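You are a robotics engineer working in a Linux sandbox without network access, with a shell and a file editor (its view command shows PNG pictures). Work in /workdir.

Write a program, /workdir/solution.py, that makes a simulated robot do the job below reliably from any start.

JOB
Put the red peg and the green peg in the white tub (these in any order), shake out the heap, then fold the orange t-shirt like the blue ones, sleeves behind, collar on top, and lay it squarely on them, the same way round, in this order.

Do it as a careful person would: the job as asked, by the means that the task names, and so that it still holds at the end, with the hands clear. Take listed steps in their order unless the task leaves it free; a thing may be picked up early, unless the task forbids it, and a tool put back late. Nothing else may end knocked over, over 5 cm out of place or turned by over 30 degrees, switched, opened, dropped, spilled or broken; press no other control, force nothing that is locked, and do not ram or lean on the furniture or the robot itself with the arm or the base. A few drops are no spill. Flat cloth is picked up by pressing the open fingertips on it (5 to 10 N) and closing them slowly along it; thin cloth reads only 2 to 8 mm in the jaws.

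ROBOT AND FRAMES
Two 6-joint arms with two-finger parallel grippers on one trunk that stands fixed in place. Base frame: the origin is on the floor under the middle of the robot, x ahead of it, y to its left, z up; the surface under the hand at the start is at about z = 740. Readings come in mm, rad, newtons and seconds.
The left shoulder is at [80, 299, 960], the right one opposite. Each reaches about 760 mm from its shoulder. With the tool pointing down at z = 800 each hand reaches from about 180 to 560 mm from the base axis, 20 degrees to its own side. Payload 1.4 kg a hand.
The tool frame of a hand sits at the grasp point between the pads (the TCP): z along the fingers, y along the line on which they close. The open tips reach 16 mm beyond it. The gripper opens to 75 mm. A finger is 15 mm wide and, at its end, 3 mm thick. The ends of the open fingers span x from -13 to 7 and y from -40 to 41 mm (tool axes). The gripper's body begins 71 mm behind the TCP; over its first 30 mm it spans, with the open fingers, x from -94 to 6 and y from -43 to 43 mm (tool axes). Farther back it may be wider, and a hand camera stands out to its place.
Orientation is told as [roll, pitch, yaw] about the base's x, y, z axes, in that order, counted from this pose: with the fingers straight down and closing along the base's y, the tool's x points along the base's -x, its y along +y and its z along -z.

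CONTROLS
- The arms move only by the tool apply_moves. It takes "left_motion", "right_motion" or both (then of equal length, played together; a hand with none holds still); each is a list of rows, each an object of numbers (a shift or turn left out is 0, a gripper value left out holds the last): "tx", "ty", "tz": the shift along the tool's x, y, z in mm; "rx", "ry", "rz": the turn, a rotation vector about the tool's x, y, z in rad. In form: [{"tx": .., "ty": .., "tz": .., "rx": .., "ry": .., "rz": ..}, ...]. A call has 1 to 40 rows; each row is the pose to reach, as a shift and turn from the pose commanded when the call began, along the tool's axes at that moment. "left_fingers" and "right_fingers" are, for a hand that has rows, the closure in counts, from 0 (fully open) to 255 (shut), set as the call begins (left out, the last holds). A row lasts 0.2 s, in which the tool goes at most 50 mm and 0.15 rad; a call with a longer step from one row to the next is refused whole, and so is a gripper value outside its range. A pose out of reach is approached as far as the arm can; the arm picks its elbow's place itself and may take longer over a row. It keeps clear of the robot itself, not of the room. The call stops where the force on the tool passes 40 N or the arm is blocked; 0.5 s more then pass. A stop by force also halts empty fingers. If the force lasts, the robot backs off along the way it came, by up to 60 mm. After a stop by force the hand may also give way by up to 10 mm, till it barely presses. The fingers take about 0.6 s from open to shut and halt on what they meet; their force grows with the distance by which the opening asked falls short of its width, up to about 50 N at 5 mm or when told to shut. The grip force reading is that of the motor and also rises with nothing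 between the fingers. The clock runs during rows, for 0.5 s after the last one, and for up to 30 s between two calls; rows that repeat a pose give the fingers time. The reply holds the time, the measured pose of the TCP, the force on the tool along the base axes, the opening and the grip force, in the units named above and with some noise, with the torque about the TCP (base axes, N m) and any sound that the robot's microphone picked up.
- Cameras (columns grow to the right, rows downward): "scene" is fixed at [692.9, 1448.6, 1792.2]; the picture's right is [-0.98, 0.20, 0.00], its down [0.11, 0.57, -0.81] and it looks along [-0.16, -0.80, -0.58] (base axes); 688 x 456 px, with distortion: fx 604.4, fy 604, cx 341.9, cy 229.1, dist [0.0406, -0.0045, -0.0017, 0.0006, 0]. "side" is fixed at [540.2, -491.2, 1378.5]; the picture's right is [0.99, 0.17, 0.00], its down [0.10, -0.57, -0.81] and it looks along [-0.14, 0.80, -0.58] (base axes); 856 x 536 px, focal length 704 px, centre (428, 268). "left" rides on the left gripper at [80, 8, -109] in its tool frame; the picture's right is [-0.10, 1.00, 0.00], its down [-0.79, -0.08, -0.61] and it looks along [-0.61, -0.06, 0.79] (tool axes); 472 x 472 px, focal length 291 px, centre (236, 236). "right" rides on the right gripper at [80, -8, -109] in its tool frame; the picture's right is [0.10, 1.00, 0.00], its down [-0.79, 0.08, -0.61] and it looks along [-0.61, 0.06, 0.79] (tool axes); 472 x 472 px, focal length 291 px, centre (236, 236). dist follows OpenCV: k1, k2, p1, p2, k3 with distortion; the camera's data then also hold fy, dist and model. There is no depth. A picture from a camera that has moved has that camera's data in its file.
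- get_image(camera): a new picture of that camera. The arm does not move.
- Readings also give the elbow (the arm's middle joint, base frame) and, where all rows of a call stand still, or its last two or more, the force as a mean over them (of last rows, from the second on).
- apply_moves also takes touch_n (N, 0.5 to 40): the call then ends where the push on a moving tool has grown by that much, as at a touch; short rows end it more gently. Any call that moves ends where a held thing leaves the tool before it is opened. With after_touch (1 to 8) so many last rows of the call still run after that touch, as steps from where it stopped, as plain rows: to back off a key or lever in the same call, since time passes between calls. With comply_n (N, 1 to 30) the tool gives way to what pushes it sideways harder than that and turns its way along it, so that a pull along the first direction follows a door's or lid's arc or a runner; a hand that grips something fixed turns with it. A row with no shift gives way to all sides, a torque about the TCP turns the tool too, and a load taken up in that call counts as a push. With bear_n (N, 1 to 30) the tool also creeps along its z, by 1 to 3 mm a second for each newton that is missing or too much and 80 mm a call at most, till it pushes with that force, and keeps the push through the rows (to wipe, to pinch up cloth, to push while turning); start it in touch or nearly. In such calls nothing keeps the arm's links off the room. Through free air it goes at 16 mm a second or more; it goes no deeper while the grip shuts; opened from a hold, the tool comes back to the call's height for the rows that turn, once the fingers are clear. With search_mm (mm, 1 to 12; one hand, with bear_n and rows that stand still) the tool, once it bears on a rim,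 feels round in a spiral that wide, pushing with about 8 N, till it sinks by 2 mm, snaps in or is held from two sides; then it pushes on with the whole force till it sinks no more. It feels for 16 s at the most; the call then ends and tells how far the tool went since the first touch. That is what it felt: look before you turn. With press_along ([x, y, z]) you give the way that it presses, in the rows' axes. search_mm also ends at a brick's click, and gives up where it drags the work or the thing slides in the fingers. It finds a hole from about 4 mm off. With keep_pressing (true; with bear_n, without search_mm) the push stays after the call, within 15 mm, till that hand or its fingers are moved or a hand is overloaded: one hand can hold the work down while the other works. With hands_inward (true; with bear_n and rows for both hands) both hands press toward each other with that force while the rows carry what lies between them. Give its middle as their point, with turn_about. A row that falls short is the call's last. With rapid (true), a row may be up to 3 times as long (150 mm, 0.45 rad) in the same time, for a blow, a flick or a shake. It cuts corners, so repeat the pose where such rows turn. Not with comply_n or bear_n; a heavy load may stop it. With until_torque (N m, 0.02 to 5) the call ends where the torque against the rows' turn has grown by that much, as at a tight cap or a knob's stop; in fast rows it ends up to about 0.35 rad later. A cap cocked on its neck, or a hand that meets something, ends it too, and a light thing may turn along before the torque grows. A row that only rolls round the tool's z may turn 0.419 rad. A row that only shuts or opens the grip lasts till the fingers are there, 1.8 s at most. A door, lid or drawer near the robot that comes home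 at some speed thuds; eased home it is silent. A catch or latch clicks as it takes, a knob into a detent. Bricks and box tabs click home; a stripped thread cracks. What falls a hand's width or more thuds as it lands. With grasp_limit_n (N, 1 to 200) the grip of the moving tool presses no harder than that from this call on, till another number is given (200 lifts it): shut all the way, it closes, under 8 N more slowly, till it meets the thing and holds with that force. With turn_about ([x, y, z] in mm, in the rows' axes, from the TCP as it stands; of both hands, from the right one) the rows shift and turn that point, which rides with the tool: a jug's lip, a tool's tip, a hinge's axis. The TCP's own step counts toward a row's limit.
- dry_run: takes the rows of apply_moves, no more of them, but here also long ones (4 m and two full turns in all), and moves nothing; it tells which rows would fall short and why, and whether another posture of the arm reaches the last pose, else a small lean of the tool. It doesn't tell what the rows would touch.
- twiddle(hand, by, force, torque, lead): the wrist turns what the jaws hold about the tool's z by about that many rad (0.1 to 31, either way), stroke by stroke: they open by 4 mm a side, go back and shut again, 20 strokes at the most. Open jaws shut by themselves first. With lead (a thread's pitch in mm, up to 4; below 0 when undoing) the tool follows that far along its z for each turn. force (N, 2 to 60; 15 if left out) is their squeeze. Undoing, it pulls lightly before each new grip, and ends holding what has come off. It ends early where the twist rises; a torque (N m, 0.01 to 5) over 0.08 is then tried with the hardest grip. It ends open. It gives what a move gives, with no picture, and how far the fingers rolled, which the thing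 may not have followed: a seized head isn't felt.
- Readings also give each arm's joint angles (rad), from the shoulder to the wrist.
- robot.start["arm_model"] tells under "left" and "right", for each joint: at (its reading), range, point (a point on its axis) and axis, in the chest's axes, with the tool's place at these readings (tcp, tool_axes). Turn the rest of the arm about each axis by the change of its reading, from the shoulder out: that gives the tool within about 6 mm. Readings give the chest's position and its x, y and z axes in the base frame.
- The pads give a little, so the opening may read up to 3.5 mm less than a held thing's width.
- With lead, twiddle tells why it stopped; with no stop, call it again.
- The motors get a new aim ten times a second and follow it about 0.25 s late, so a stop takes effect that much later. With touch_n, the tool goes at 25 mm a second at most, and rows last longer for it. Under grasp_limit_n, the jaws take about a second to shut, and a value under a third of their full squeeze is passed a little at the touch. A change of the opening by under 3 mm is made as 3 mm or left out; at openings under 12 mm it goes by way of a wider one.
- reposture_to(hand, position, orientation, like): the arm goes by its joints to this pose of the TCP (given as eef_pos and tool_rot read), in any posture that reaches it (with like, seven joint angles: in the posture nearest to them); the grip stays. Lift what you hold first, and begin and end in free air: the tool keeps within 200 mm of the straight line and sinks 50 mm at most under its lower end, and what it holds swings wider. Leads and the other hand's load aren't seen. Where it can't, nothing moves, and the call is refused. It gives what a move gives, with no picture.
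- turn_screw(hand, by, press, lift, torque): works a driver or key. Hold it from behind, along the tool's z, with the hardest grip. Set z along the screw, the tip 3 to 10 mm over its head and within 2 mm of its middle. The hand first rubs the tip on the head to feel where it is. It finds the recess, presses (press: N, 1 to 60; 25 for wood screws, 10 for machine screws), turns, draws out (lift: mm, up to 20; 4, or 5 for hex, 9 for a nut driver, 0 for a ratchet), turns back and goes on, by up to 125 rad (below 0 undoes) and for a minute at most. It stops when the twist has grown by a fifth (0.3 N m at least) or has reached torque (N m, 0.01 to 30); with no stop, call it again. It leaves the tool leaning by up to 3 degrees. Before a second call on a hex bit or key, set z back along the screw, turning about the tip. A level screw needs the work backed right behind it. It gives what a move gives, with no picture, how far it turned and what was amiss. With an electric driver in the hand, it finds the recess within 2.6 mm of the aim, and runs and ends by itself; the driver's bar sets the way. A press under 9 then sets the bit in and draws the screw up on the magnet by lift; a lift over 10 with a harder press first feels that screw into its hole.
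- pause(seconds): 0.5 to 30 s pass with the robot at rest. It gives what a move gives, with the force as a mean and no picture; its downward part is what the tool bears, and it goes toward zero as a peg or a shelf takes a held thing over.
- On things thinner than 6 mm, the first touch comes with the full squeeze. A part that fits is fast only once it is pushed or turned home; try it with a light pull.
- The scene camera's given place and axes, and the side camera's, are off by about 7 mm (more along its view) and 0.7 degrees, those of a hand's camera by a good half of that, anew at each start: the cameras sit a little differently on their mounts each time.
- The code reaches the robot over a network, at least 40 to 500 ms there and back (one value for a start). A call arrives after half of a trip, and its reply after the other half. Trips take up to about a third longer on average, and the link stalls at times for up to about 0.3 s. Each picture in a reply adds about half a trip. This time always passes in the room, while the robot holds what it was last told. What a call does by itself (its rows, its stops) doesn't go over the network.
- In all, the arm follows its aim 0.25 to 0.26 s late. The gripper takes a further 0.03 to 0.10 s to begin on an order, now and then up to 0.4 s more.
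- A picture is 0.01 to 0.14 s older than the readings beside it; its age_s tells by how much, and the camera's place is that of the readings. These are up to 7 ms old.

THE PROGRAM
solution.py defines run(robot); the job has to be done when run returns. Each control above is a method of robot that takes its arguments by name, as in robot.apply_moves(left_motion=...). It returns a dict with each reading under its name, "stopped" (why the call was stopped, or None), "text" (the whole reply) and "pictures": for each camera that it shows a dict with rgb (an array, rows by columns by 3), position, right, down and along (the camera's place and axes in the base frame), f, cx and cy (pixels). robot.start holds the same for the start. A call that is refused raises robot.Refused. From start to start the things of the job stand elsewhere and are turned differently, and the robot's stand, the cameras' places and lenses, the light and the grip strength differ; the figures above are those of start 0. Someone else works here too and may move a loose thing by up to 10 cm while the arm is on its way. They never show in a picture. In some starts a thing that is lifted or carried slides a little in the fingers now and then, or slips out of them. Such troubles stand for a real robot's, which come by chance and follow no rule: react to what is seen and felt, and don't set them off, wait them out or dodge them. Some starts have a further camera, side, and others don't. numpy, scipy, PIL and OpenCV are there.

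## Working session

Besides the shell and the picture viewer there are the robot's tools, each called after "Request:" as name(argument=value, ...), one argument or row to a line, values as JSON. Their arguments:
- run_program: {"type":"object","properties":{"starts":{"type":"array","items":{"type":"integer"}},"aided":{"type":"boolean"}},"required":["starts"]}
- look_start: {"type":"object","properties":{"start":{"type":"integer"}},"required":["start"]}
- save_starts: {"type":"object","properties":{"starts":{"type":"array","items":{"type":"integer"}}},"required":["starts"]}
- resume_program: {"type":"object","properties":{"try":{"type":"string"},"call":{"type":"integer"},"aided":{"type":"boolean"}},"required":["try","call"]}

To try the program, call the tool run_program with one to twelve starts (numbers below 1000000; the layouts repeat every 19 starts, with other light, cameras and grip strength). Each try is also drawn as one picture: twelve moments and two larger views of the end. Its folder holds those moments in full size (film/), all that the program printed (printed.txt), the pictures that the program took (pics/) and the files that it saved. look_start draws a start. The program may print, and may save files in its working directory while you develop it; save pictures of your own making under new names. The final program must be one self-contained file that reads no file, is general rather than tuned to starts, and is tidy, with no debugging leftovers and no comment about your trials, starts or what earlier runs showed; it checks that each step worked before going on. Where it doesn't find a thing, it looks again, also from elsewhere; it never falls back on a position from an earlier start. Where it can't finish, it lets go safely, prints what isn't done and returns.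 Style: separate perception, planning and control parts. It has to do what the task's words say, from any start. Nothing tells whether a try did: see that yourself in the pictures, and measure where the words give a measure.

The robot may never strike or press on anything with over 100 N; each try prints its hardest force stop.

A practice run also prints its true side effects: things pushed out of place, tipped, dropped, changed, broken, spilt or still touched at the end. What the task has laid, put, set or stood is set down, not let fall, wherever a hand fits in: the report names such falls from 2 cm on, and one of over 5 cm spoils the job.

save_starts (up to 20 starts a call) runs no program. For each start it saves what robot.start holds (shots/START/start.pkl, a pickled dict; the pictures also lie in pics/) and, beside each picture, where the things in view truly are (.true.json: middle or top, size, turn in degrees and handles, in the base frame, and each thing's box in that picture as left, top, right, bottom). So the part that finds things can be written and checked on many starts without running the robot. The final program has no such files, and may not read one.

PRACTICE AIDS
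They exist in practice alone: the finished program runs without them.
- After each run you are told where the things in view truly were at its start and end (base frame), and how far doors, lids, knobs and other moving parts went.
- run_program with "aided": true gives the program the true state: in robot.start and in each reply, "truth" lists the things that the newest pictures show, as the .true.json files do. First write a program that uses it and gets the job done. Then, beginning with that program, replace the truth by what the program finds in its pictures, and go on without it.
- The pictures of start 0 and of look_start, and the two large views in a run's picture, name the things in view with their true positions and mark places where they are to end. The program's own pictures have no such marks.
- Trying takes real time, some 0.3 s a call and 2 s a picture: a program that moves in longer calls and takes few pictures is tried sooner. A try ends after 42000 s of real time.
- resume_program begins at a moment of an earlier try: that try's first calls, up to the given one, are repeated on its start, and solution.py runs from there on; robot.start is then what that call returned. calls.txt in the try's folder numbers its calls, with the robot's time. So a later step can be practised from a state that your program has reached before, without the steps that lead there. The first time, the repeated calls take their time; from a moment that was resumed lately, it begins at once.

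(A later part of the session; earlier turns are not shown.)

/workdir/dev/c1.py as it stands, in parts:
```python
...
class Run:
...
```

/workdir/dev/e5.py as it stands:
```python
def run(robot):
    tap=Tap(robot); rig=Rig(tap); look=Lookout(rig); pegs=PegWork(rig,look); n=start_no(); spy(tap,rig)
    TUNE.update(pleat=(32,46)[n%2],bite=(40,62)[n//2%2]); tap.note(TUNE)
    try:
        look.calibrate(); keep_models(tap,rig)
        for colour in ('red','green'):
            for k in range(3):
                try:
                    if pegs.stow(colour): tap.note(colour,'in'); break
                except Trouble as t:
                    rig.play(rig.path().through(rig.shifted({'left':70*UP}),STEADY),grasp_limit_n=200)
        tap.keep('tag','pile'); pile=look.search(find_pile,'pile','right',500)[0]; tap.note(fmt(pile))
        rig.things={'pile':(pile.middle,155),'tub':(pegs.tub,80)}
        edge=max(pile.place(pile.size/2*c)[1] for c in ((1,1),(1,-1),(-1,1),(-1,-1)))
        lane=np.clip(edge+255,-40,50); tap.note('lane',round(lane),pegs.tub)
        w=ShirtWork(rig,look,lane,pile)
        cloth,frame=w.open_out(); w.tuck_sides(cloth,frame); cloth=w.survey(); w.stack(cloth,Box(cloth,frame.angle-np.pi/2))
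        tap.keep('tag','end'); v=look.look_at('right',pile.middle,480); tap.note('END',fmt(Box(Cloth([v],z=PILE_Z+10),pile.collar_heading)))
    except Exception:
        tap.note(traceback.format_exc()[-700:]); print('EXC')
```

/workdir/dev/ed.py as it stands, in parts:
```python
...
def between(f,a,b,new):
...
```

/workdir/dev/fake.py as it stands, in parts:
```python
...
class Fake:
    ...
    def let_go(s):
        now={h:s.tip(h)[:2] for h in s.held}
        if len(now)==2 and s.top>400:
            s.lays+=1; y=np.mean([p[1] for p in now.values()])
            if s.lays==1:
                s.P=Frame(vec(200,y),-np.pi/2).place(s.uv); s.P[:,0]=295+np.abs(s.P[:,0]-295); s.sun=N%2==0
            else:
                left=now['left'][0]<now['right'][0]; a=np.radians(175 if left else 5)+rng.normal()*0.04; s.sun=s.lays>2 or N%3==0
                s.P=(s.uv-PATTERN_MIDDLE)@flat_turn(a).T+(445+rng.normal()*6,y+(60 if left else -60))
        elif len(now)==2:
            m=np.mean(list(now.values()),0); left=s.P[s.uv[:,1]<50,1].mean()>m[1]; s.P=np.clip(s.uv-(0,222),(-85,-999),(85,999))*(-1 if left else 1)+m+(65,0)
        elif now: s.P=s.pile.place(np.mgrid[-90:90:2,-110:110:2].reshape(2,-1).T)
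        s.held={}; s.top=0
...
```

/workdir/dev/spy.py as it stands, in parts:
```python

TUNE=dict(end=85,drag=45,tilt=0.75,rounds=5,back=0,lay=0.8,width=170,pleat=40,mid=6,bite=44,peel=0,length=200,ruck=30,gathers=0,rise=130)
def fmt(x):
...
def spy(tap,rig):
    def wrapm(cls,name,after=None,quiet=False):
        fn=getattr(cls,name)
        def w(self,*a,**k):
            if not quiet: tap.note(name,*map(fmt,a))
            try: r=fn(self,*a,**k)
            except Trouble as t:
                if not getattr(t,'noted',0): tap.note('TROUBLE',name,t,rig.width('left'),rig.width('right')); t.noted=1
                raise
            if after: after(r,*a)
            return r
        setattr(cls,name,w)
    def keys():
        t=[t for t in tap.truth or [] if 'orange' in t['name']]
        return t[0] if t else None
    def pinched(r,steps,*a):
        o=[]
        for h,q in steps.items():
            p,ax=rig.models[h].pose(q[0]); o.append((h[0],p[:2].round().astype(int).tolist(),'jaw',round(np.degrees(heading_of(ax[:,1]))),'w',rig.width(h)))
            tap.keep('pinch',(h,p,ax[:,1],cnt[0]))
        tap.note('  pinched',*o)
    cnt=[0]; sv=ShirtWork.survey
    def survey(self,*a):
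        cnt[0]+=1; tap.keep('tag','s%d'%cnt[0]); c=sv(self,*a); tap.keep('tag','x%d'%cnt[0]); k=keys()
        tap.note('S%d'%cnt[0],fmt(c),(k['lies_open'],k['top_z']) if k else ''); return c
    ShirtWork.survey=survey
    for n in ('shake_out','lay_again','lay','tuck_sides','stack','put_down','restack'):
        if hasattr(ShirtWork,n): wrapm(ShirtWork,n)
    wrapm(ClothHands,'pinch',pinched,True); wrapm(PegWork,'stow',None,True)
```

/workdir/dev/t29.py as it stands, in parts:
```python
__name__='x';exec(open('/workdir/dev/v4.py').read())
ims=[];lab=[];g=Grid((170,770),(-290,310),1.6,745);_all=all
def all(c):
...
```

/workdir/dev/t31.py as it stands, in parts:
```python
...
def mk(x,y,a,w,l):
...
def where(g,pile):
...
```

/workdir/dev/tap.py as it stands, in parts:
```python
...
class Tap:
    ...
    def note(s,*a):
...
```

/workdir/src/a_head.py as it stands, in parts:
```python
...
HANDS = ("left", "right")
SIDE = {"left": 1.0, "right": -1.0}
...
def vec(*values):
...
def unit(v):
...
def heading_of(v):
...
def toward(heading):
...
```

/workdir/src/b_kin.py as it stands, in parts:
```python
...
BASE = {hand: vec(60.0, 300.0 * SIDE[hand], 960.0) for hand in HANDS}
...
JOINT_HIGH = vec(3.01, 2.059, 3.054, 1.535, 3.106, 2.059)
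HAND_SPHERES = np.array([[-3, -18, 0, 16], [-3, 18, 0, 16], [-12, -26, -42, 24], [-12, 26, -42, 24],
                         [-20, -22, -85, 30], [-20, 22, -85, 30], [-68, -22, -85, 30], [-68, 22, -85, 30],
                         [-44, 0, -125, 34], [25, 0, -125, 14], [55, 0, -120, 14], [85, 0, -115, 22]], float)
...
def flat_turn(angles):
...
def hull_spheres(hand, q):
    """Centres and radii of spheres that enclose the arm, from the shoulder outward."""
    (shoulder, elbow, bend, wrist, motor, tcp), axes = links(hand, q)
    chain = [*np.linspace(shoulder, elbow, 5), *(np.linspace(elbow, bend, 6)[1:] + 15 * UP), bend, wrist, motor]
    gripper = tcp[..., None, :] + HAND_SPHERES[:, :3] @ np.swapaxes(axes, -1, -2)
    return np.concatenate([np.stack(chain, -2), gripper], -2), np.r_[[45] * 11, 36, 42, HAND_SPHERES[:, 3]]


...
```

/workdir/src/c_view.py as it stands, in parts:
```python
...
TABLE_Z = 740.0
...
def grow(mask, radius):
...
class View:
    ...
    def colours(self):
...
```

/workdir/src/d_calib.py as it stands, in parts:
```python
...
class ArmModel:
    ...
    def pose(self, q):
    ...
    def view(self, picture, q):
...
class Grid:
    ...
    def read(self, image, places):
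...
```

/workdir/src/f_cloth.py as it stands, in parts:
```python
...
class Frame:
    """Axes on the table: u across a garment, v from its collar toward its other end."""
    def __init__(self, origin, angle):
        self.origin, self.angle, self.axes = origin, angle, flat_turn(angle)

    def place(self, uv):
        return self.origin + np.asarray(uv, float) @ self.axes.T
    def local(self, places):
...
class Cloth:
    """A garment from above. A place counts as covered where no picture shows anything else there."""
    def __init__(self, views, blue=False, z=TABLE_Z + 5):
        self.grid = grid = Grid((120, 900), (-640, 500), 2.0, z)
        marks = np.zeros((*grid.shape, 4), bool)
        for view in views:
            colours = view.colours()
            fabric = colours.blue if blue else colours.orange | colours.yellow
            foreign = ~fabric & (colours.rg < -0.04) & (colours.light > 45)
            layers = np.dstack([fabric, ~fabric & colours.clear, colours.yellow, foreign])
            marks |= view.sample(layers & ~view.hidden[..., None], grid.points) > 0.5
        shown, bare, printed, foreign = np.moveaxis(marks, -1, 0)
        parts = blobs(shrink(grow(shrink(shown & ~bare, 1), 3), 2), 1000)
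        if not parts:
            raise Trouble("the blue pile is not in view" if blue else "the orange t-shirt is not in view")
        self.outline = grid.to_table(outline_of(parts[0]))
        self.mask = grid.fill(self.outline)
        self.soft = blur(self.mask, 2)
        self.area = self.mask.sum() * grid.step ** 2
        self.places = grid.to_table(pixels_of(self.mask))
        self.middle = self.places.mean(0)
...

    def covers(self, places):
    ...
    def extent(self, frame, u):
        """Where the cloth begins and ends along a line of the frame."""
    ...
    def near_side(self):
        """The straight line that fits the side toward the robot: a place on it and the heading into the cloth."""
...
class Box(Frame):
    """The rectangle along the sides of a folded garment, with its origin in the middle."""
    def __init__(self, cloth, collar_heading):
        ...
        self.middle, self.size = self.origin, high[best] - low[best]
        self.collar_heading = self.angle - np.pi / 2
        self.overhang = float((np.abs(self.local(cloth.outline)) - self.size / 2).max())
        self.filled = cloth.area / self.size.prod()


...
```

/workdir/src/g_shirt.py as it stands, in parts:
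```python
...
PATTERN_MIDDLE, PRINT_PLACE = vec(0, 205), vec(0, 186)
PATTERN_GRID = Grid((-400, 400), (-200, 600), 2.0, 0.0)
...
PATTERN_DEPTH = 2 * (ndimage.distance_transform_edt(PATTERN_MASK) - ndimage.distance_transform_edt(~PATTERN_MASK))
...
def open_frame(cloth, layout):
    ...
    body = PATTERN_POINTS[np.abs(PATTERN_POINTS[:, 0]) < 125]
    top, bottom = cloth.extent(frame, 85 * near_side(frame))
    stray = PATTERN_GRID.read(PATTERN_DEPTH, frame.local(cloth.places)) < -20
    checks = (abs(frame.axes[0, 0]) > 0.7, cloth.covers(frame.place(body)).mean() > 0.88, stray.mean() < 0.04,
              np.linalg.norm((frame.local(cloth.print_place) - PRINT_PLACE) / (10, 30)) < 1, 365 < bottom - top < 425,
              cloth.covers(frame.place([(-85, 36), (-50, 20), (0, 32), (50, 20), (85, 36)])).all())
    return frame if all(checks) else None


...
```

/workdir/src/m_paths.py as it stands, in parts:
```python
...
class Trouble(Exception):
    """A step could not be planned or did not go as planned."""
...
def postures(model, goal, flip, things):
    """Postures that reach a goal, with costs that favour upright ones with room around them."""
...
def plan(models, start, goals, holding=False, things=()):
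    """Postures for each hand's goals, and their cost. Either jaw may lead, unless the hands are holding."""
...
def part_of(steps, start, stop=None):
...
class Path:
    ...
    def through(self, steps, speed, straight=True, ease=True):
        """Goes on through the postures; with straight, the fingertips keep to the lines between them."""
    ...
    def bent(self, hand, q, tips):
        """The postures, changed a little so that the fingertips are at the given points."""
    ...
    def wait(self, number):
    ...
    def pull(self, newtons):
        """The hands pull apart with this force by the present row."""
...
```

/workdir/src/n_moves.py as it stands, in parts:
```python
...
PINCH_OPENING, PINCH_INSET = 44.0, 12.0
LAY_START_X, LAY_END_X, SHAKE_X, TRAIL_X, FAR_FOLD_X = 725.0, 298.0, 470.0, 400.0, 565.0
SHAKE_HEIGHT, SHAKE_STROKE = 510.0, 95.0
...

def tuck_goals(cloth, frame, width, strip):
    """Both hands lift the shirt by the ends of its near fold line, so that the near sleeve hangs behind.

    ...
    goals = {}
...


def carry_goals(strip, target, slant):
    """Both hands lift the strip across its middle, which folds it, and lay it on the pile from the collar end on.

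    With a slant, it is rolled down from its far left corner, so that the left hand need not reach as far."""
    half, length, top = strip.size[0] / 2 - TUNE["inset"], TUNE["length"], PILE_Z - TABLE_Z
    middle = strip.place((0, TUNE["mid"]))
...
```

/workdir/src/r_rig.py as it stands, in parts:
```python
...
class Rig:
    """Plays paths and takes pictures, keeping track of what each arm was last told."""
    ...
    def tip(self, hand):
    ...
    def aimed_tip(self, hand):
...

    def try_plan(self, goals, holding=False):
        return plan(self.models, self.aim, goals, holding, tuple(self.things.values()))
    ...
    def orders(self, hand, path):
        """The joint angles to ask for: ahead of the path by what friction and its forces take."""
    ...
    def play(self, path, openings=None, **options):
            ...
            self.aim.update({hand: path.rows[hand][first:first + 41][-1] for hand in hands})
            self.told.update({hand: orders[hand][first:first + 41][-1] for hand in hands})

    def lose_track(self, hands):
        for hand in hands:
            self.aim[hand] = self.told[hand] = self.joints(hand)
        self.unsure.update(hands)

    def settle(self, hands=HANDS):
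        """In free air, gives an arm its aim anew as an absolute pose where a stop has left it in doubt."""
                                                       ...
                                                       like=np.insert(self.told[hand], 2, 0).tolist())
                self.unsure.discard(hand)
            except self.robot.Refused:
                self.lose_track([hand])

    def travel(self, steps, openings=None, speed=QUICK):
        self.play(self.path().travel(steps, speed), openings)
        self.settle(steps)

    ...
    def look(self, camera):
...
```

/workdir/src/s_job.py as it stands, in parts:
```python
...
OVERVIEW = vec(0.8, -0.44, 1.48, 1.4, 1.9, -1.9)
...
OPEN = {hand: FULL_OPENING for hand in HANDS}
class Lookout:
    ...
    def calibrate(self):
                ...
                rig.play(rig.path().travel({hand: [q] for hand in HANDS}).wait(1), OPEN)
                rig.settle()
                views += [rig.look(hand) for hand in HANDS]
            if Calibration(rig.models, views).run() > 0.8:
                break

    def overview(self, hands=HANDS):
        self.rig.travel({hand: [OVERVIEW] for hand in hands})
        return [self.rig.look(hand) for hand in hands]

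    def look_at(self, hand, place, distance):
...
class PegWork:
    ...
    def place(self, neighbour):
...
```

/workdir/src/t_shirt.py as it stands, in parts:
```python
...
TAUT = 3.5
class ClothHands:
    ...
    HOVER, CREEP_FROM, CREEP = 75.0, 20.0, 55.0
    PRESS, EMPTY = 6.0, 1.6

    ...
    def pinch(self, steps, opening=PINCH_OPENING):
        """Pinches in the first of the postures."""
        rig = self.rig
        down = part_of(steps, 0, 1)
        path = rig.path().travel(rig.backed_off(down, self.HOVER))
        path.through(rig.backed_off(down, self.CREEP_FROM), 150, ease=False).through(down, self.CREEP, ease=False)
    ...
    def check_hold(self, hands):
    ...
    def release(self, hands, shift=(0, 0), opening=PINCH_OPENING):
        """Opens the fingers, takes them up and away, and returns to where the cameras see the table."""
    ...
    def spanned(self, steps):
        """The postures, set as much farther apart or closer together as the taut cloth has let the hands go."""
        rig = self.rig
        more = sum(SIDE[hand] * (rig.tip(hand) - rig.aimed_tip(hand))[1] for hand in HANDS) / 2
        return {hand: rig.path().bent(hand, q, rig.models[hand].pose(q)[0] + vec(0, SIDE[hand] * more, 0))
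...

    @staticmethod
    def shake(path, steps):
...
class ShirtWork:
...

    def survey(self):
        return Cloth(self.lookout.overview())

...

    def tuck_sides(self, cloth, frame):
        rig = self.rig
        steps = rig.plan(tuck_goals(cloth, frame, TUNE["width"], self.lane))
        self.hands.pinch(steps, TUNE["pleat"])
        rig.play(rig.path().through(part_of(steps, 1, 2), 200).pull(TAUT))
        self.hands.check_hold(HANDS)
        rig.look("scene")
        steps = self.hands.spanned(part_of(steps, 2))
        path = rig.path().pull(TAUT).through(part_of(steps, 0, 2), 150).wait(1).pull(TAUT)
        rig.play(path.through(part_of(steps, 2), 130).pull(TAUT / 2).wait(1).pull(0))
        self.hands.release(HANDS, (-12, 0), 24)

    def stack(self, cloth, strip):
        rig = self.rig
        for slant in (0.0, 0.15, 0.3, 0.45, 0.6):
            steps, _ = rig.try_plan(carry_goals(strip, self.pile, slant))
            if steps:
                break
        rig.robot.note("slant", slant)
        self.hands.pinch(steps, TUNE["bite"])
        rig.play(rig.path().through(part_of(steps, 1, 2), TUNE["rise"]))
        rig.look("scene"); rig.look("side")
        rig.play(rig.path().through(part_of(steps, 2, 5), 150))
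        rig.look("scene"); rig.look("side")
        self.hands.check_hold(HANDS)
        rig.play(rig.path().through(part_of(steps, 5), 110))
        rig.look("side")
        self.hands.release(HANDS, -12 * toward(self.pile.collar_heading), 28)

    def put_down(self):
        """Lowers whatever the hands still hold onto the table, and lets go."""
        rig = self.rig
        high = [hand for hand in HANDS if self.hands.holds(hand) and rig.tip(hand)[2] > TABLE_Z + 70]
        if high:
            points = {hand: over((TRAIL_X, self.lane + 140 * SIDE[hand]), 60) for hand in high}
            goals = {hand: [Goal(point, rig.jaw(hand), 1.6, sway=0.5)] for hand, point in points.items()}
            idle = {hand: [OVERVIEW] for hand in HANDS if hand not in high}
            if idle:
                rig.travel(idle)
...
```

```bash
cd /workdir && cp -r src dev/src_v3 && cat > /tmp/p.py <<'E'
import sys;sys.path.insert(0,'/workdir/dev');from ed import *
sub('src/b_kin.py','np.r_[[45] * 11, 36, 42, HAND_SPHERES[:, 3]]','np.r_[ARM_RADII, HAND_SPHERES[:, 3]]',
 'HAND_SPHERES = np.array','ARM_RADII = (45, 45, 45, 48, 56, 48, 45, 45, 45, 45, 45, 36, 42)\nHAND_SPHERES = np.array')
sub('src/f_cloth.py','''            layers = np.dstack([fabric, ~fabric & colours.clear, colours.yellow, foreign])
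''','''            gripper = grow(view.hidden, 14) & grow(colours.light < 75, 3)
            layers = np.dstack([fabric, ~fabric & colours.clear & ~gripper, colours.yellow, foreign & ~gripper])
''')
between('src/g_shirt.py','    top, bottom = cloth.extent(frame, 85','    return frame if all','''    top, bottom = cloth.extent(frame, 85 * near_side(frame))
    stray = PATTERN_GRID.read(PATTERN_DEPTH, frame.local(cloth.places)) < -20
    marks = [(-85, 44), (-50, 28), (0, 40), (50, 28), (85, 44), (132 * near_side(frame), bottom - 24)]
    checks = (abs(frame.axes[0, 0]) > 0.7, cloth.covers(frame.place(body)).mean() > 0.88, stray.mean() < 0.04,
              np.linalg.norm((frame.local(cloth.print_place) - PRINT_PLACE) / (28, 55)) < 1, 365 < bottom - top < 425,
              cloth.covers(frame.place(marks)).all())
''')
sub('src/r_rig.py','''            self.told.update({hand: orders[hand][first:first + 41][-1] for hand in hands})
''','''            self.told.update({hand: orders[hand][first:first + 41][-1] for hand in hands})
            self.check_arrival(hands, 20 if shortfalls else 110)

    def check_arrival(self, hands, within):
        if any(np.linalg.norm(self.tip(hand) - self.aimed_tip(hand)) > within for hand in hands):
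            self.lose_track(hands)
            raise Trouble("a hand did not get to its place")
''','''                self.unsure.discard(hand)
            except self.robot.Refused:
                self.lose_track([hand])
''','''            except self.robot.Refused:
                self.lose_track([hand])
            else:
                self.unsure.discard(hand)
                self.check_arrival([hand], 0 if self.reading["stopped"] else 30)
''')
sub('src/s_job.py','''    def overview(self, hands=HANDS):
        self.rig.travel({hand: [OVERVIEW] for hand in hands})
        return [self.rig.look(hand) for hand in hands]
''','''    def overview(self, openings=None):
        self.rig.travel({hand: [OVERVIEW] for hand in HANDS}, openings)
        return [self.rig.look(hand) for hand in HANDS]
''')
sub('src/t_shirt.py','6.0, 1.6','6.0, 1.0','''        down = part_of(steps, 0, 1)
''','''        rig.settle()
        down = part_of(steps, 0, 1)
''','''        return Cloth(self.lookout.overview())''','''        return Cloth(self.lookout.overview(OPEN), z=TABLE_Z + height)''','def survey(self):','def survey(self, height=5.0):')
between('src/t_shirt.py','        more = sum(SIDE','    @staticmethod','''        span, aimed = (np.linalg.norm(tip("left") - tip("right")) for tip in (rig.tip, rig.aimed_tip))
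        tips = {hand: rig.models[hand].pose(q)[0] for hand, q in steps.items()}
        stretch = (tips["left"] - tips["right"]) * (span / aimed - 1) / 2
        return {hand: rig.path().bent(hand, q, tips[hand] + SIDE[hand] * stretch) for hand, q in steps.items()}

''')
between('src/t_shirt.py','    def tuck_sides','    def put_down','''    def tuck_sides(self, cloth, frame):
        """Folds both sides behind. Returns the heading of the collar, which then points slantwise away."""
        rig = self.rig
        for degrees in (40, 46, 52):
            heading = np.radians(degrees) * near_side(frame)
            steps, _ = rig.try_plan(tuck_goals(cloth, frame, TUNE["width"], Frame(vec(STRIP_X, self.lane), heading + np.pi / 2)))
            if steps:
                break
        else:
            raise Trouble("the fold line is out of reach")
        self.hands.pinch(steps, TUNE["pleat"])
        rig.play(rig.path().through(part_of(steps, 1, 2), 200).pull(TAUT))
        self.hands.check_hold(HANDS)
        steps = self.hands.spanned(part_of(steps, 2))
        path = rig.path().pull(TAUT).through(part_of(steps, 0, 2), 150).wait(1).pull(TAUT)
        rig.play(path.through(part_of(steps, 2), 130).pull(TAUT / 2).wait(1).pull(0))
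        self.hands.release(HANDS, 12 * toward(heading + near_side(frame) * np.pi / 2), 24)
        return heading

    def stack(self, strip):
        rig = self.rig
        nearer = unit(BASE["left"][:2] - self.pile.middle)
        for slant, short in sorted(itertools.product(TUNE["slants"], range(0, 130, 12)), key=lambda pair: 45 * pair[0] + pair[1]):
            target = Frame(self.pile.place((0, -6)) + short * nearer, self.pile.angle)
            goals = carry_goals(strip, target, slant)
            if rig.try_plan({"left": goals["left"][3:4]}, alone=True)[0] and (steps := rig.try_plan(goals)[0]):
                break
        else:
            raise Trouble("the pile is out of reach")
        rig.robot.note("slant", slant, "short", short)
        self.hands.pinch(steps, TUNE["bite"])
        rig.play(rig.path().through(part_of(steps, 1, 2), TUNE["rise"]))
        rig.play(rig.path().through(part_of(steps, 2, 4), 150))
        self.hands.check_hold(HANDS)
        rig.play(rig.path().through(part_of(steps, 4), 110))
        self.hands.release(HANDS, -12 * toward(self.pile.collar_heading), 28)

''')
sub('src/n_moves.py','TRAIL_X, FAR_FOLD_X = 725.0, 298.0, 470.0, 400.0, 565.0','TRAIL_X, STRIP_X = 725.0, 298.0, 470.0, 400.0, 480.0')
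sub('src/t_shirt.py','''if rig.try_plan({"left": goals["left"][3:4]}, alone=True)[0] and''','''if all(rig.reaches("left", goal) for goal in goals["left"]) and''')
sub('src/r_rig.py','''    def try_plan(self''','''    def reaches(self, hand, goal):
        return any(len(postures(self.models[hand], goal, flip, self.things.values())[0]) for flip in (0, np.pi))

    def try_plan(self''')
sub('dev/spy.py','TUNE=dict(end=85,drag=45,tilt=0.75,rounds=5,back=0,lay=0.8,width=170,pleat=40,mid=6,bite=44,peel=0,length=200,ruck=30,gathers=0,rise=130)',
 'TUNE=dict(end=95,drag=35,tilt=0.75,rounds=6,width=174,pleat=40,mid=6,bite=56,length=200,rise=130,inset=20,slants=(0,0.15,0.3,0.42))',
 "    wrapm(ClothHands,'pinch'","""    def filmed(name):
        fn=getattr(ShirtWork,name)
        def w(self,*a,**k):
            def play(*a,**k):
                Rig.play(rig,*a,**k); rig.look('side' if 'side' in tap.start['pictures'] else 'scene')
            rig.play=play
            try: return fn(self,*a,**k)
            finally: del rig.play
        setattr(ShirtWork,name,w)
    filmed('stack'); filmed('tuck_sides')
    wrapm(ClothHands,'pinch'""")
sub('dev/e5.py','TUNE.update(pleat=(32,46)[n%2],bite=(40,62)[n//2%2]); ','','w.tuck_sides(cloth,frame); cloth=w.survey(); w.stack(cloth,Box(cloth,frame.angle-np.pi/2))','hd=w.tuck_sides(cloth,frame); w.stack(Box(w.survey(11),hd))')
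sub('dev/fake.py',"""        elif len(now)==2:
            m=np.mean(list(now.values()),0); left=s.P[s.uv[:,1]<50,1].mean()>m[1]; s.P=np.clip(s.uv-(0,222),(-85,-999),(85,999))*(-1 if left else 1)+m+(65,0)
""","""        elif len(now)==2 and np.linalg.norm(now['left']-now['right'])>250:
            m=np.mean(list(now.values()),0); left=s.P[s.uv[:,1]<50,1].mean()>s.P[:,1].mean(); s.P=(np.clip(s.uv-(0,222),(-85,-999),(85,999))*(-1 if left else 1)+(65,0))@flat_turn(heading_of(now['left']-now['right'])-np.pi/2).T+m
""")
E
python3 /tmp/p.py && dev/build.sh dev/spy.py dev/e5.py && for n in 1 2; do L=1300 python3 dev/fake.py $n; done; python3 dev/t29.py 009
```

```text
ROOM 51 -6.929949932293681
ROOM 55 -0.6679743544125252
ROOM 76 -1.653820975355643
gth': 200, 'rise': 130, 'inset': 20, 'slants': (0, 0.15, 0.3, 0.42)}
[5 3s 0m] red in
[5 3s 0m] green in
[7 7s 0m] Box([ 462. -335.] [176. 211.] -7 over 1 fill 0.99)
[7 7s 0m] lane 21 [520. 400.]
[10 10s 0m] S1 Cloth(228) 
[10 10s 0m] shake_out Cloth(228)
[12 16s 0m]   pinched ('l', [492, 70], 'jaw', -1, 'w', 4)
[16 29s 0m]   pinched ('r', [640, -32], 'jaw', 136, 'w', 4)
[16 29s 0m] lay {l,r}
[22 39s 0m] S2 Cloth(1145) 
[22 39s 0m] lay_again Cloth(1145) Lay([202.  21.] -90 m0.05)
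[24 46s 0m]   pinched ('l', [577, -86], 'jaw', 69, 'w', 4) ('r', [324, -210], 'jaw', 81, 'w', 4)
[24 46s 0m] lay {l,r}
[30 61s 0m] S3 Cloth(1400) 
[30 61s 0m] lay_again Cloth(1400) Lay([ 478. -178.] 8 m0.10)
[32 68s 0m]   pinched ('l', [561, 252], 'jaw', 53, 'w', 4) ('r', [636, -63], 'jaw', 133, 'w', 4)
[32 68s 0m] lay {l,r}
[38 80s 0m] S4 Cloth(1399 sun) 
[38 80s 0m] tuck_sides Cloth(1399 sun) Frame([ 469. -197.] 6)
[42 88s 0m]   pinched ('l', [335, 202], 'jaw', 6, 'w', 4) ('r', [376, -172], 'jaw', 6, 'w', 4)
[51 103s 0m] S5 Cloth(682 sun) 
[51 103s 0m] stack Box([477.   9.] [166. 415.] -40 over 4 fill 0.99)
[51 103s 0m] slant 0.15 short 0
[55 111s 0m]   pinched ('l', [513, 61], 'jaw', -40, 'w', 4) ('r', [432, -35], 'jaw', 140, 'w', 4)
[65 130s 0m] END Box([ 464. -336.] [179. 218.] -7 over 2 fill 0.93)
 5
ROOM 57 -4.377875836481081
ROOM 61 -2.242699872173347
ROOM 95 -2.289171516941252
ROOM 101 -0.43847664417609167
EXC
52s 0m]   pinched ('l', [615, 102], 'jaw', 43, 'w', 4) ('r', [310, 139], 'jaw', 30, 'w', 4)
[27 52s 0m] lay {l,r}
[33 68s 0m] S3 Cloth(1400) 
[33 68s 0m] lay_again Cloth(1400) Lay([ 487. -256.] 10 m0.10)
[35 74s 0m]   pinched ('l', [557, 176], 'jaw', 53, 'w', 4) ('r', [640, -137], 'jaw', 134, 'w', 4)
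[35 74s 0m] lay {l,r}
[41 85s 0m] S4 Cloth(1400 sun) 
[41 85s 0m] tuck_sides Cloth(1400 sun) Frame([ 470. -259.] 6)
[45 91s 0m]   pinched ('l', [333, 139], 'jaw', 7, 'w', 4) ('r', [377, -236], 'jaw', -173, 'w', 4)
[54 106s 0m] S5 Cloth(681 sun) 
[54 106s 0m] stack Box([483. -53.] [166. 415.] -40 over 3 fill 0.99)
[54 106s 0m] TROUBLE stack the pile is out of reach 75.0 75.0
[54 106s 0m] Traceback (most recent call last):
  File "/workdir/solution.py", line 1785, in run
    cloth,frame=w.open_out(); hd=w.tuck_sides(cloth,frame); w.stack(Box(w.survey(11),hd))
                                                            ~~~~~~~^^^^^^^^^^^^^^^^^^^^^^
  File "/workdir/solution.py", line 1764, in w
    try: return fn(self,*a,**k)
                ~~^^^^^^^^^^^^^
  File "/workdir/solution.py", line 1735, in w
    try: r=fn(self,*a,**k)
           ~~^^^^^^^^^^^^^
  File "/workdir/solution.py", line 1664, in stack
    raise Trouble("the pile is out of reach")
Trouble: the pile is out of reach

 6
```

View /workdir/view/a.png

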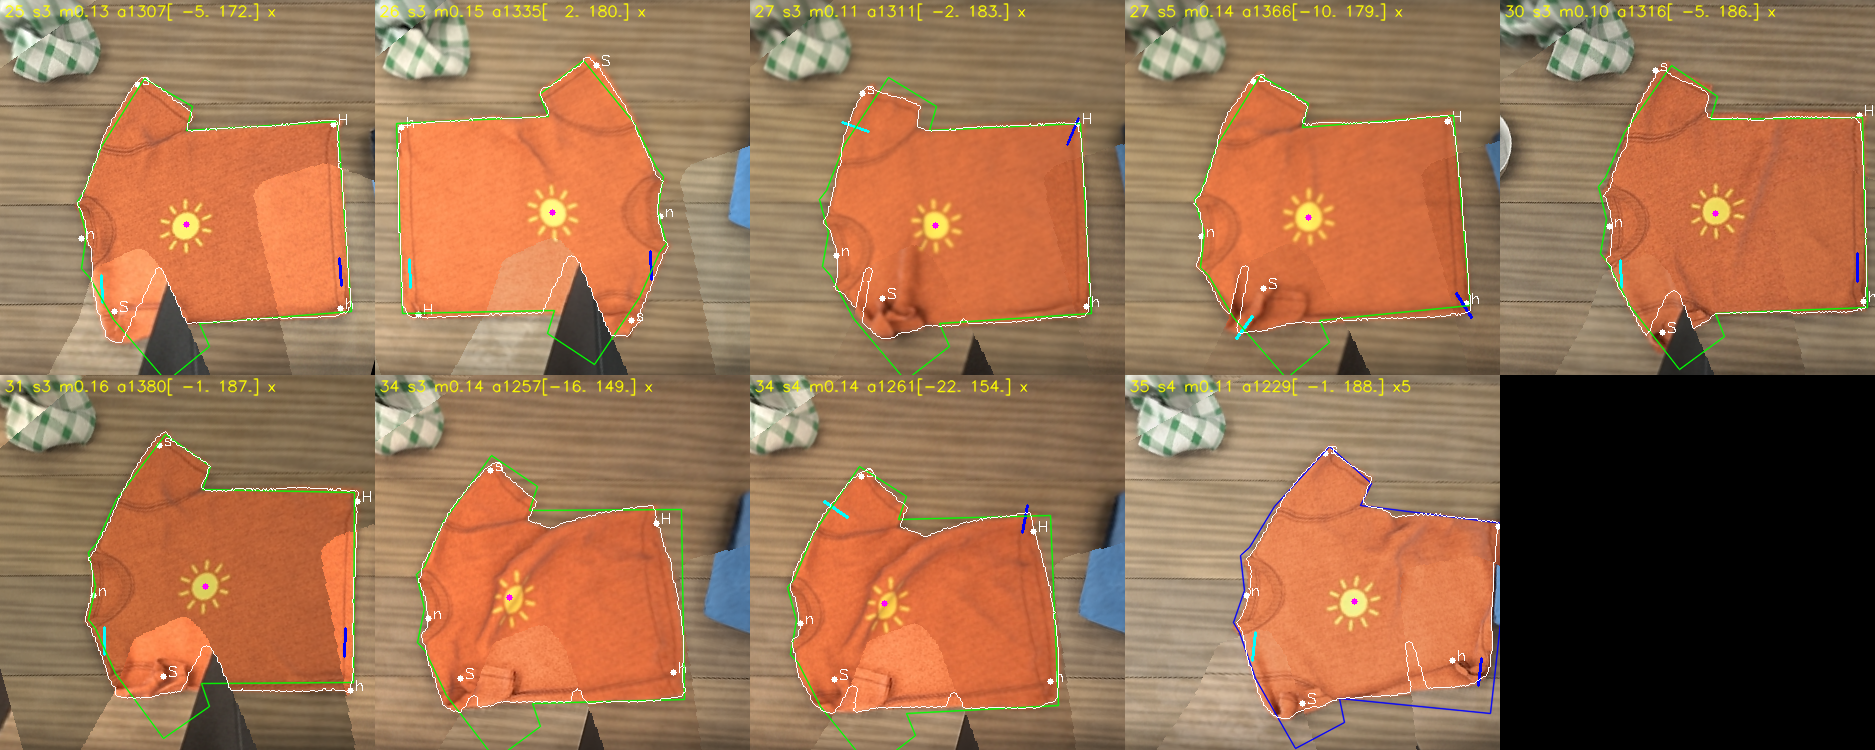

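```bash
cd /workdir && grep Box /tmp/f_start2/notes.txt | head -1; cat > dev/t41.py <<'E'
__name__='x';exec(open('/workdir/dev/t31.py').read())
pile=mk(465,-370,0,174,212)
for hd in (-50,-40,-30,30,40,50):
  for x in (450,480,510):
    o=[]
    for y in (-60,0,60):
      for w in (160,176):
        g=carry_goals(mk(x,y,hd,w,430),pile,0.3)
        st,c=plan(models,{h:OVERVIEW for h in HANDS},g,False,((pile.middle,155),))
        o.append('%5.2f'%c if st else '  x%d '%where(g,pile)[0])
    print(hd,x,*o)
E
time python3 dev/t41.py
```

```text
[10 8s 0m] Box([ 495. -421.] [177. 212.] 8 over 1 fill 0.99)
19
-50 450   x0   0.47  0.44  0.40  0.45  0.44
-50 480   x0    x0   0.49  0.43  0.45  0.45
-50 510   x0    x0    x0    x0   0.51  0.44
-40 450  0.39  0.35  0.38  0.35  0.40  0.36
-40 480   x0    x0   0.41  0.37  0.40  0.36
-40 510   x0    x0    x0   0.47  0.43  0.38
-30 450  0.33  0.30  0.36  0.33  0.36  0.38
-30 480  0.34  0.31  0.34  0.32  0.36  0.33
-30 510   x0    x0    x0   0.40  0.35  0.33
30 450  0.25  0.23  0.25  0.23  0.24  0.23
30 480  0.26  0.24  0.25  0.23  0.26  0.26
30 510  0.26  0.25   x0   0.29   x0    x0 
40 450  0.25  0.24  0.25  0.24  0.26  0.25
40 480  0.26  0.25  0.26  0.27   x0    x0 
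40 510  0.27  0.28   x0   0.30   x0    x0 
50 450  0.28  0.25  0.26  0.26   x0   0.30
50 480  0.28  0.28  0.28  0.28   x0    x0 
50 510  0.29  0.29   x0    x0    x0    x0 
real	0m14.369s
user	0m14.492s
sys	0m0.072s
```

```bash
cd /workdir && cat > dev/t42.py <<'E'
__name__='x';exec(open('/workdir/dev/t31.py').read())
class C:
    def extent(s,f,u): return 22,425
pile=mk(465,-370,0,174,212);S={h:OVERVIEW for h in HANDS}
M=[Run('009_start%d'%n).models for n in range(24,32)]
for s in (1,-1):
  for hd in (25,32,40,48):
    for x in (440,460,480):
      o=[]
      for y in (-40,0,40):
        a=np.radians(90*s+90);f=Frame(vec(440,0)-flat_turn(a)@PATTERN_MIDDLE,a)
        g=tuck_goals(C(),f,174,Frame(vec(x,y),np.radians(s*hd+90)))
        t=sum(plan(m,S,g)[0] is not None for m in M);k=0
        for m in M:
            g=carry_goals(mk(x+12,y,s*(hd+5),164,430),pile,0.3);k+=plan(m,S,{h:g[h][:3] for h in HANDS})[0] is not None
        o.append('%d/%d'%(t,k))
      print(s*hd,x,*o)
E
time python3 dev/t42.py
```

```text
19
25 440 0/8 0/8 0/8
25 460 5/8 0/8 0/8
25 480 8/8 0/7 0/3
32 440 0/8 0/8 0/8
32 460 6/8 0/8 0/6
32 480 8/8 6/6 0/2
40 440 3/8 0/8 0/8
40 460 8/8 2/8 0/4
40 480 8/8 8/5 5/0
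48 440 5/8 1/8 0/7
48 460 8/8 8/7 5/2
48 480 8/7 8/4 8/0
-25 440 0/8 0/8 0/8
-25 460 0/7 0/8 4/8
-25 480 0/6 0/7 8/8
-32 440 0/8 0/8 0/8
-32 460 0/6 0/8 4/8
-32 480 0/2 4/6 8/8
-40 440 0/7 0/8 1/8
-40 460 0/4 2/8 8/8
-40 480 2/1 8/4 8/8
-48 440 0/6 1/8 2/8
-48 460 2/1 6/6 8/7
-48 480 8/1 8/2 8/7
real	1m31.841s
user	1m31.973s
sys	0m0.056s
```

```bash
cd /workdir && cat > /tmp/p.py <<'E'
import sys;sys.path.insert(0,'/workdir/dev');from ed import *
sub('src/f_cloth.py','''        self.origin, self.angle, self.axes = origin, angle, flat_turn(angle)
''','''        self.origin, self.angle, self.axes = origin, angle, flat_turn(angle)
        self.collar_heading = angle - np.pi / 2
''','''        self.collar_heading = self.angle - np.pi / 2
''','')
sub('src/n_moves.py','def tuck_goals(','''def strip_frames(side, pile):
    """Places for the shirt with its sides tucked in that keep off the pile, those easiest to reach first."""
    rim = list(itertools.product((-100, 100), np.linspace(-225, 225, 16)))
    for y, x, degrees in itertools.product((40, 20, 0, -20, -40), (472, 490, 455), (38, 31, 45)):
        strip = Frame(vec(x, -side * y), side * np.radians(degrees) + np.pi / 2)
        if (np.abs(pile.local(strip.place(rim))) > pile.size / 2 + 5).any(1).all():
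            yield strip


def tuck_goals(''','def carry_goals(strip, target, slant):','def carry_goals(strip, width, target, slant):','strip.size[0] / 2 - TUNE','width / 2 - TUNE')
between('src/t_shirt.py','        for degrees in (40, 46, 52):','        else:\n            raise Trouble("the fold line','''        for strip in strip_frames(near_side(frame), self.pile):
            steps, _ = rig.try_plan(tuck_goals(cloth, frame, TUNE["width"], strip))
            pinches = part_of(carry_goals(strip, TUNE["width"] - 14, self.pile, 0), 0, 1)
            if steps and rig.try_plan(pinches)[0]:
                break
''')
sub('src/t_shirt.py','''12 * toward(heading + near_side(frame) * np.pi / 2), 24)
        return heading''','''12 * near_side(frame) * strip.axes[:, 0], 24)
        return strip.collar_heading''','goals = carry_goals(strip, target, slant)','goals = carry_goals(strip, width, target, slant)',
'''        nearer = unit(''','''        for width in strip.size[0] + vec(0, 7, 14, 20):
            if rig.try_plan(part_of(carry_goals(strip, width, self.pile, 0), 0, 1))[0]:
                break
        else:
            raise Trouble("the hands have no room side by side")
        nearer = unit(''')
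E
python3 /tmp/p.py && dev/build.sh dev/spy.py dev/e5.py && for n in 2 3 4 5; do L=600 python3 dev/fake.py $n; done
```

```text
ROOM 57 -4.377875836481081
ROOM 61 -2.242699872173347
s 0m]   pinched ('l', [557, 176], 'jaw', 53, 'w', 4) ('r', [640, -137], 'jaw', 134, 'w', 4)
[35 74s 0m] lay {l,r}
[41 85s 0m] S4 Cloth(1400 sun) 
[41 85s 0m] tuck_sides Cloth(1400 sun) Frame([ 470. -259.] 6)
[45 94s 0m]   pinched ('l', [333, 139], 'jaw', 7, 'w', 4) ('r', [377, -236], 'jaw', 7, 'w', 4)
[54 109s 0m] S5 Cloth(682 sun) 
[54 109s 0m] stack Box([471.  28.] [166. 415.] -38 over 3 fill 0.99)
[54 109s 0m] slant 0.3 short 0
[58 117s 0m]   pinched ('l', [505, 81], 'jaw', -38, 'w', 4) ('r', [427, -18], 'jaw', 142, 'w', 4)
[68 136s 0m] END Box([ 497. -422.] [179. 218.] 8 over 1 fill 0.97)
 5
ROOM 46 -8.036068524654496
ROOM 52 -9.372055315013597
ROOM 59 -7.071656533355281
ROOM 63 -0.4914150857099404
m]   pinched ('l', [324, -226], 'jaw', 36, 'w', 4) ('r', [615, -136], 'jaw', 105, 'w', 4)
[24 54s 0m] lay {l,r}
[30 69s 0m] S3 Cloth(1401 sun) 
[30 69s 0m] tuck_sides Cloth(1401 sun) Frame([452. 198.] 174)
[34 77s 0m]   pinched ('l', [359, 172], 'jaw', 175, 'w', 4) ('r', [323, -202], 'jaw', 175, 'w', 4)
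[43 93s 0m] S4 Cloth(682 sun) 
[43 93s 0m] stack Box([471. -28.] [166. 415.] 38 over 3 fill 0.99)
[43 93s 0m] slant 0.42 short 36
[47 101s 0m]   pinched ('l', [428, 18], 'jaw', 38, 'w', 4) ('r', [505, -81], 'jaw', 38, 'w', 4)
[57 121s 0m] END Box([ 496. -373.] [179. 218.] -20 over 2 fill 0.98)
 5
ROOM 55 -4.3778758364309365
ROOM 59 -2.2426998721734606
ROOM 76 -7.209993937764779
ROOM 80 -0.24606234916909742
 0m]   pinched ('l', [565, 171], 'jaw', 52, 'w', 4) ('r', [678, -111], 'jaw', 120, 'w', 4)
[35 72s 0m] lay {l,r}
[41 84s 0m] S4 Cloth(1400 sun) 
[41 84s 0m] tuck_sides Cloth(1400 sun) Frame([ 454. -236.] 5)
[45 93s 0m]   pinched ('l', [326, 166], 'jaw', 5, 'w', 4) ('r', [361, -210], 'jaw', 5, 'w', 4)
[54 108s 0m] S5 Cloth(682 sun) 
[54 108s 0m] stack Box([471.  28.] [166. 415.] -38 over 3 fill 0.99)
[54 108s 0m] slant 0.42 short 0
[58 116s 0m]   pinched ('l', [505, 81], 'jaw', -38, 'w', 4) ('r', [428, -18], 'jaw', 142, 'w', 4)
[68 135s 0m] END Box([ 506. -423.] [179. 219.] 8 over 1 fill 0.97)
 5
ROOM 56 -6.836604822292827
ROOM 60 -0.636740952885912
ROOM 80 -2.3130865683484387
  pinched ('l', [622, 75], 'jaw', 49, 'w', 4) ('r', [566, -253], 'jaw', 130, 'w', 4)
[35 73s 0m] lay {l,r}
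[41 84s 0m] S4 Cloth(1400 sun) 
[41 84s 0m] tuck_sides Cloth(1400 sun) Frame([473. 193.] 173)
[45 93s 0m]   pinched ('l', [380, 170], 'jaw', 173, 'w', 4) ('r', [336, -204], 'jaw', 173, 'w', 4)
[54 108s 0m] S5 Cloth(683 sun) 
[54 108s 0m] stack Box([471. -28.] [166. 415.] 38 over 3 fill 0.99)
[54 108s 0m] slant 0.42 short 48
[58 115s 0m]   pinched ('l', [428, 18], 'jaw', 38, 'w', 4) ('r', [505, -81], 'jaw', -142, 'w', 4)
[68 133s 0m] END Box([ 482. -403.] [179. 218.] -22 over 1 fill 0.97)
 5
```

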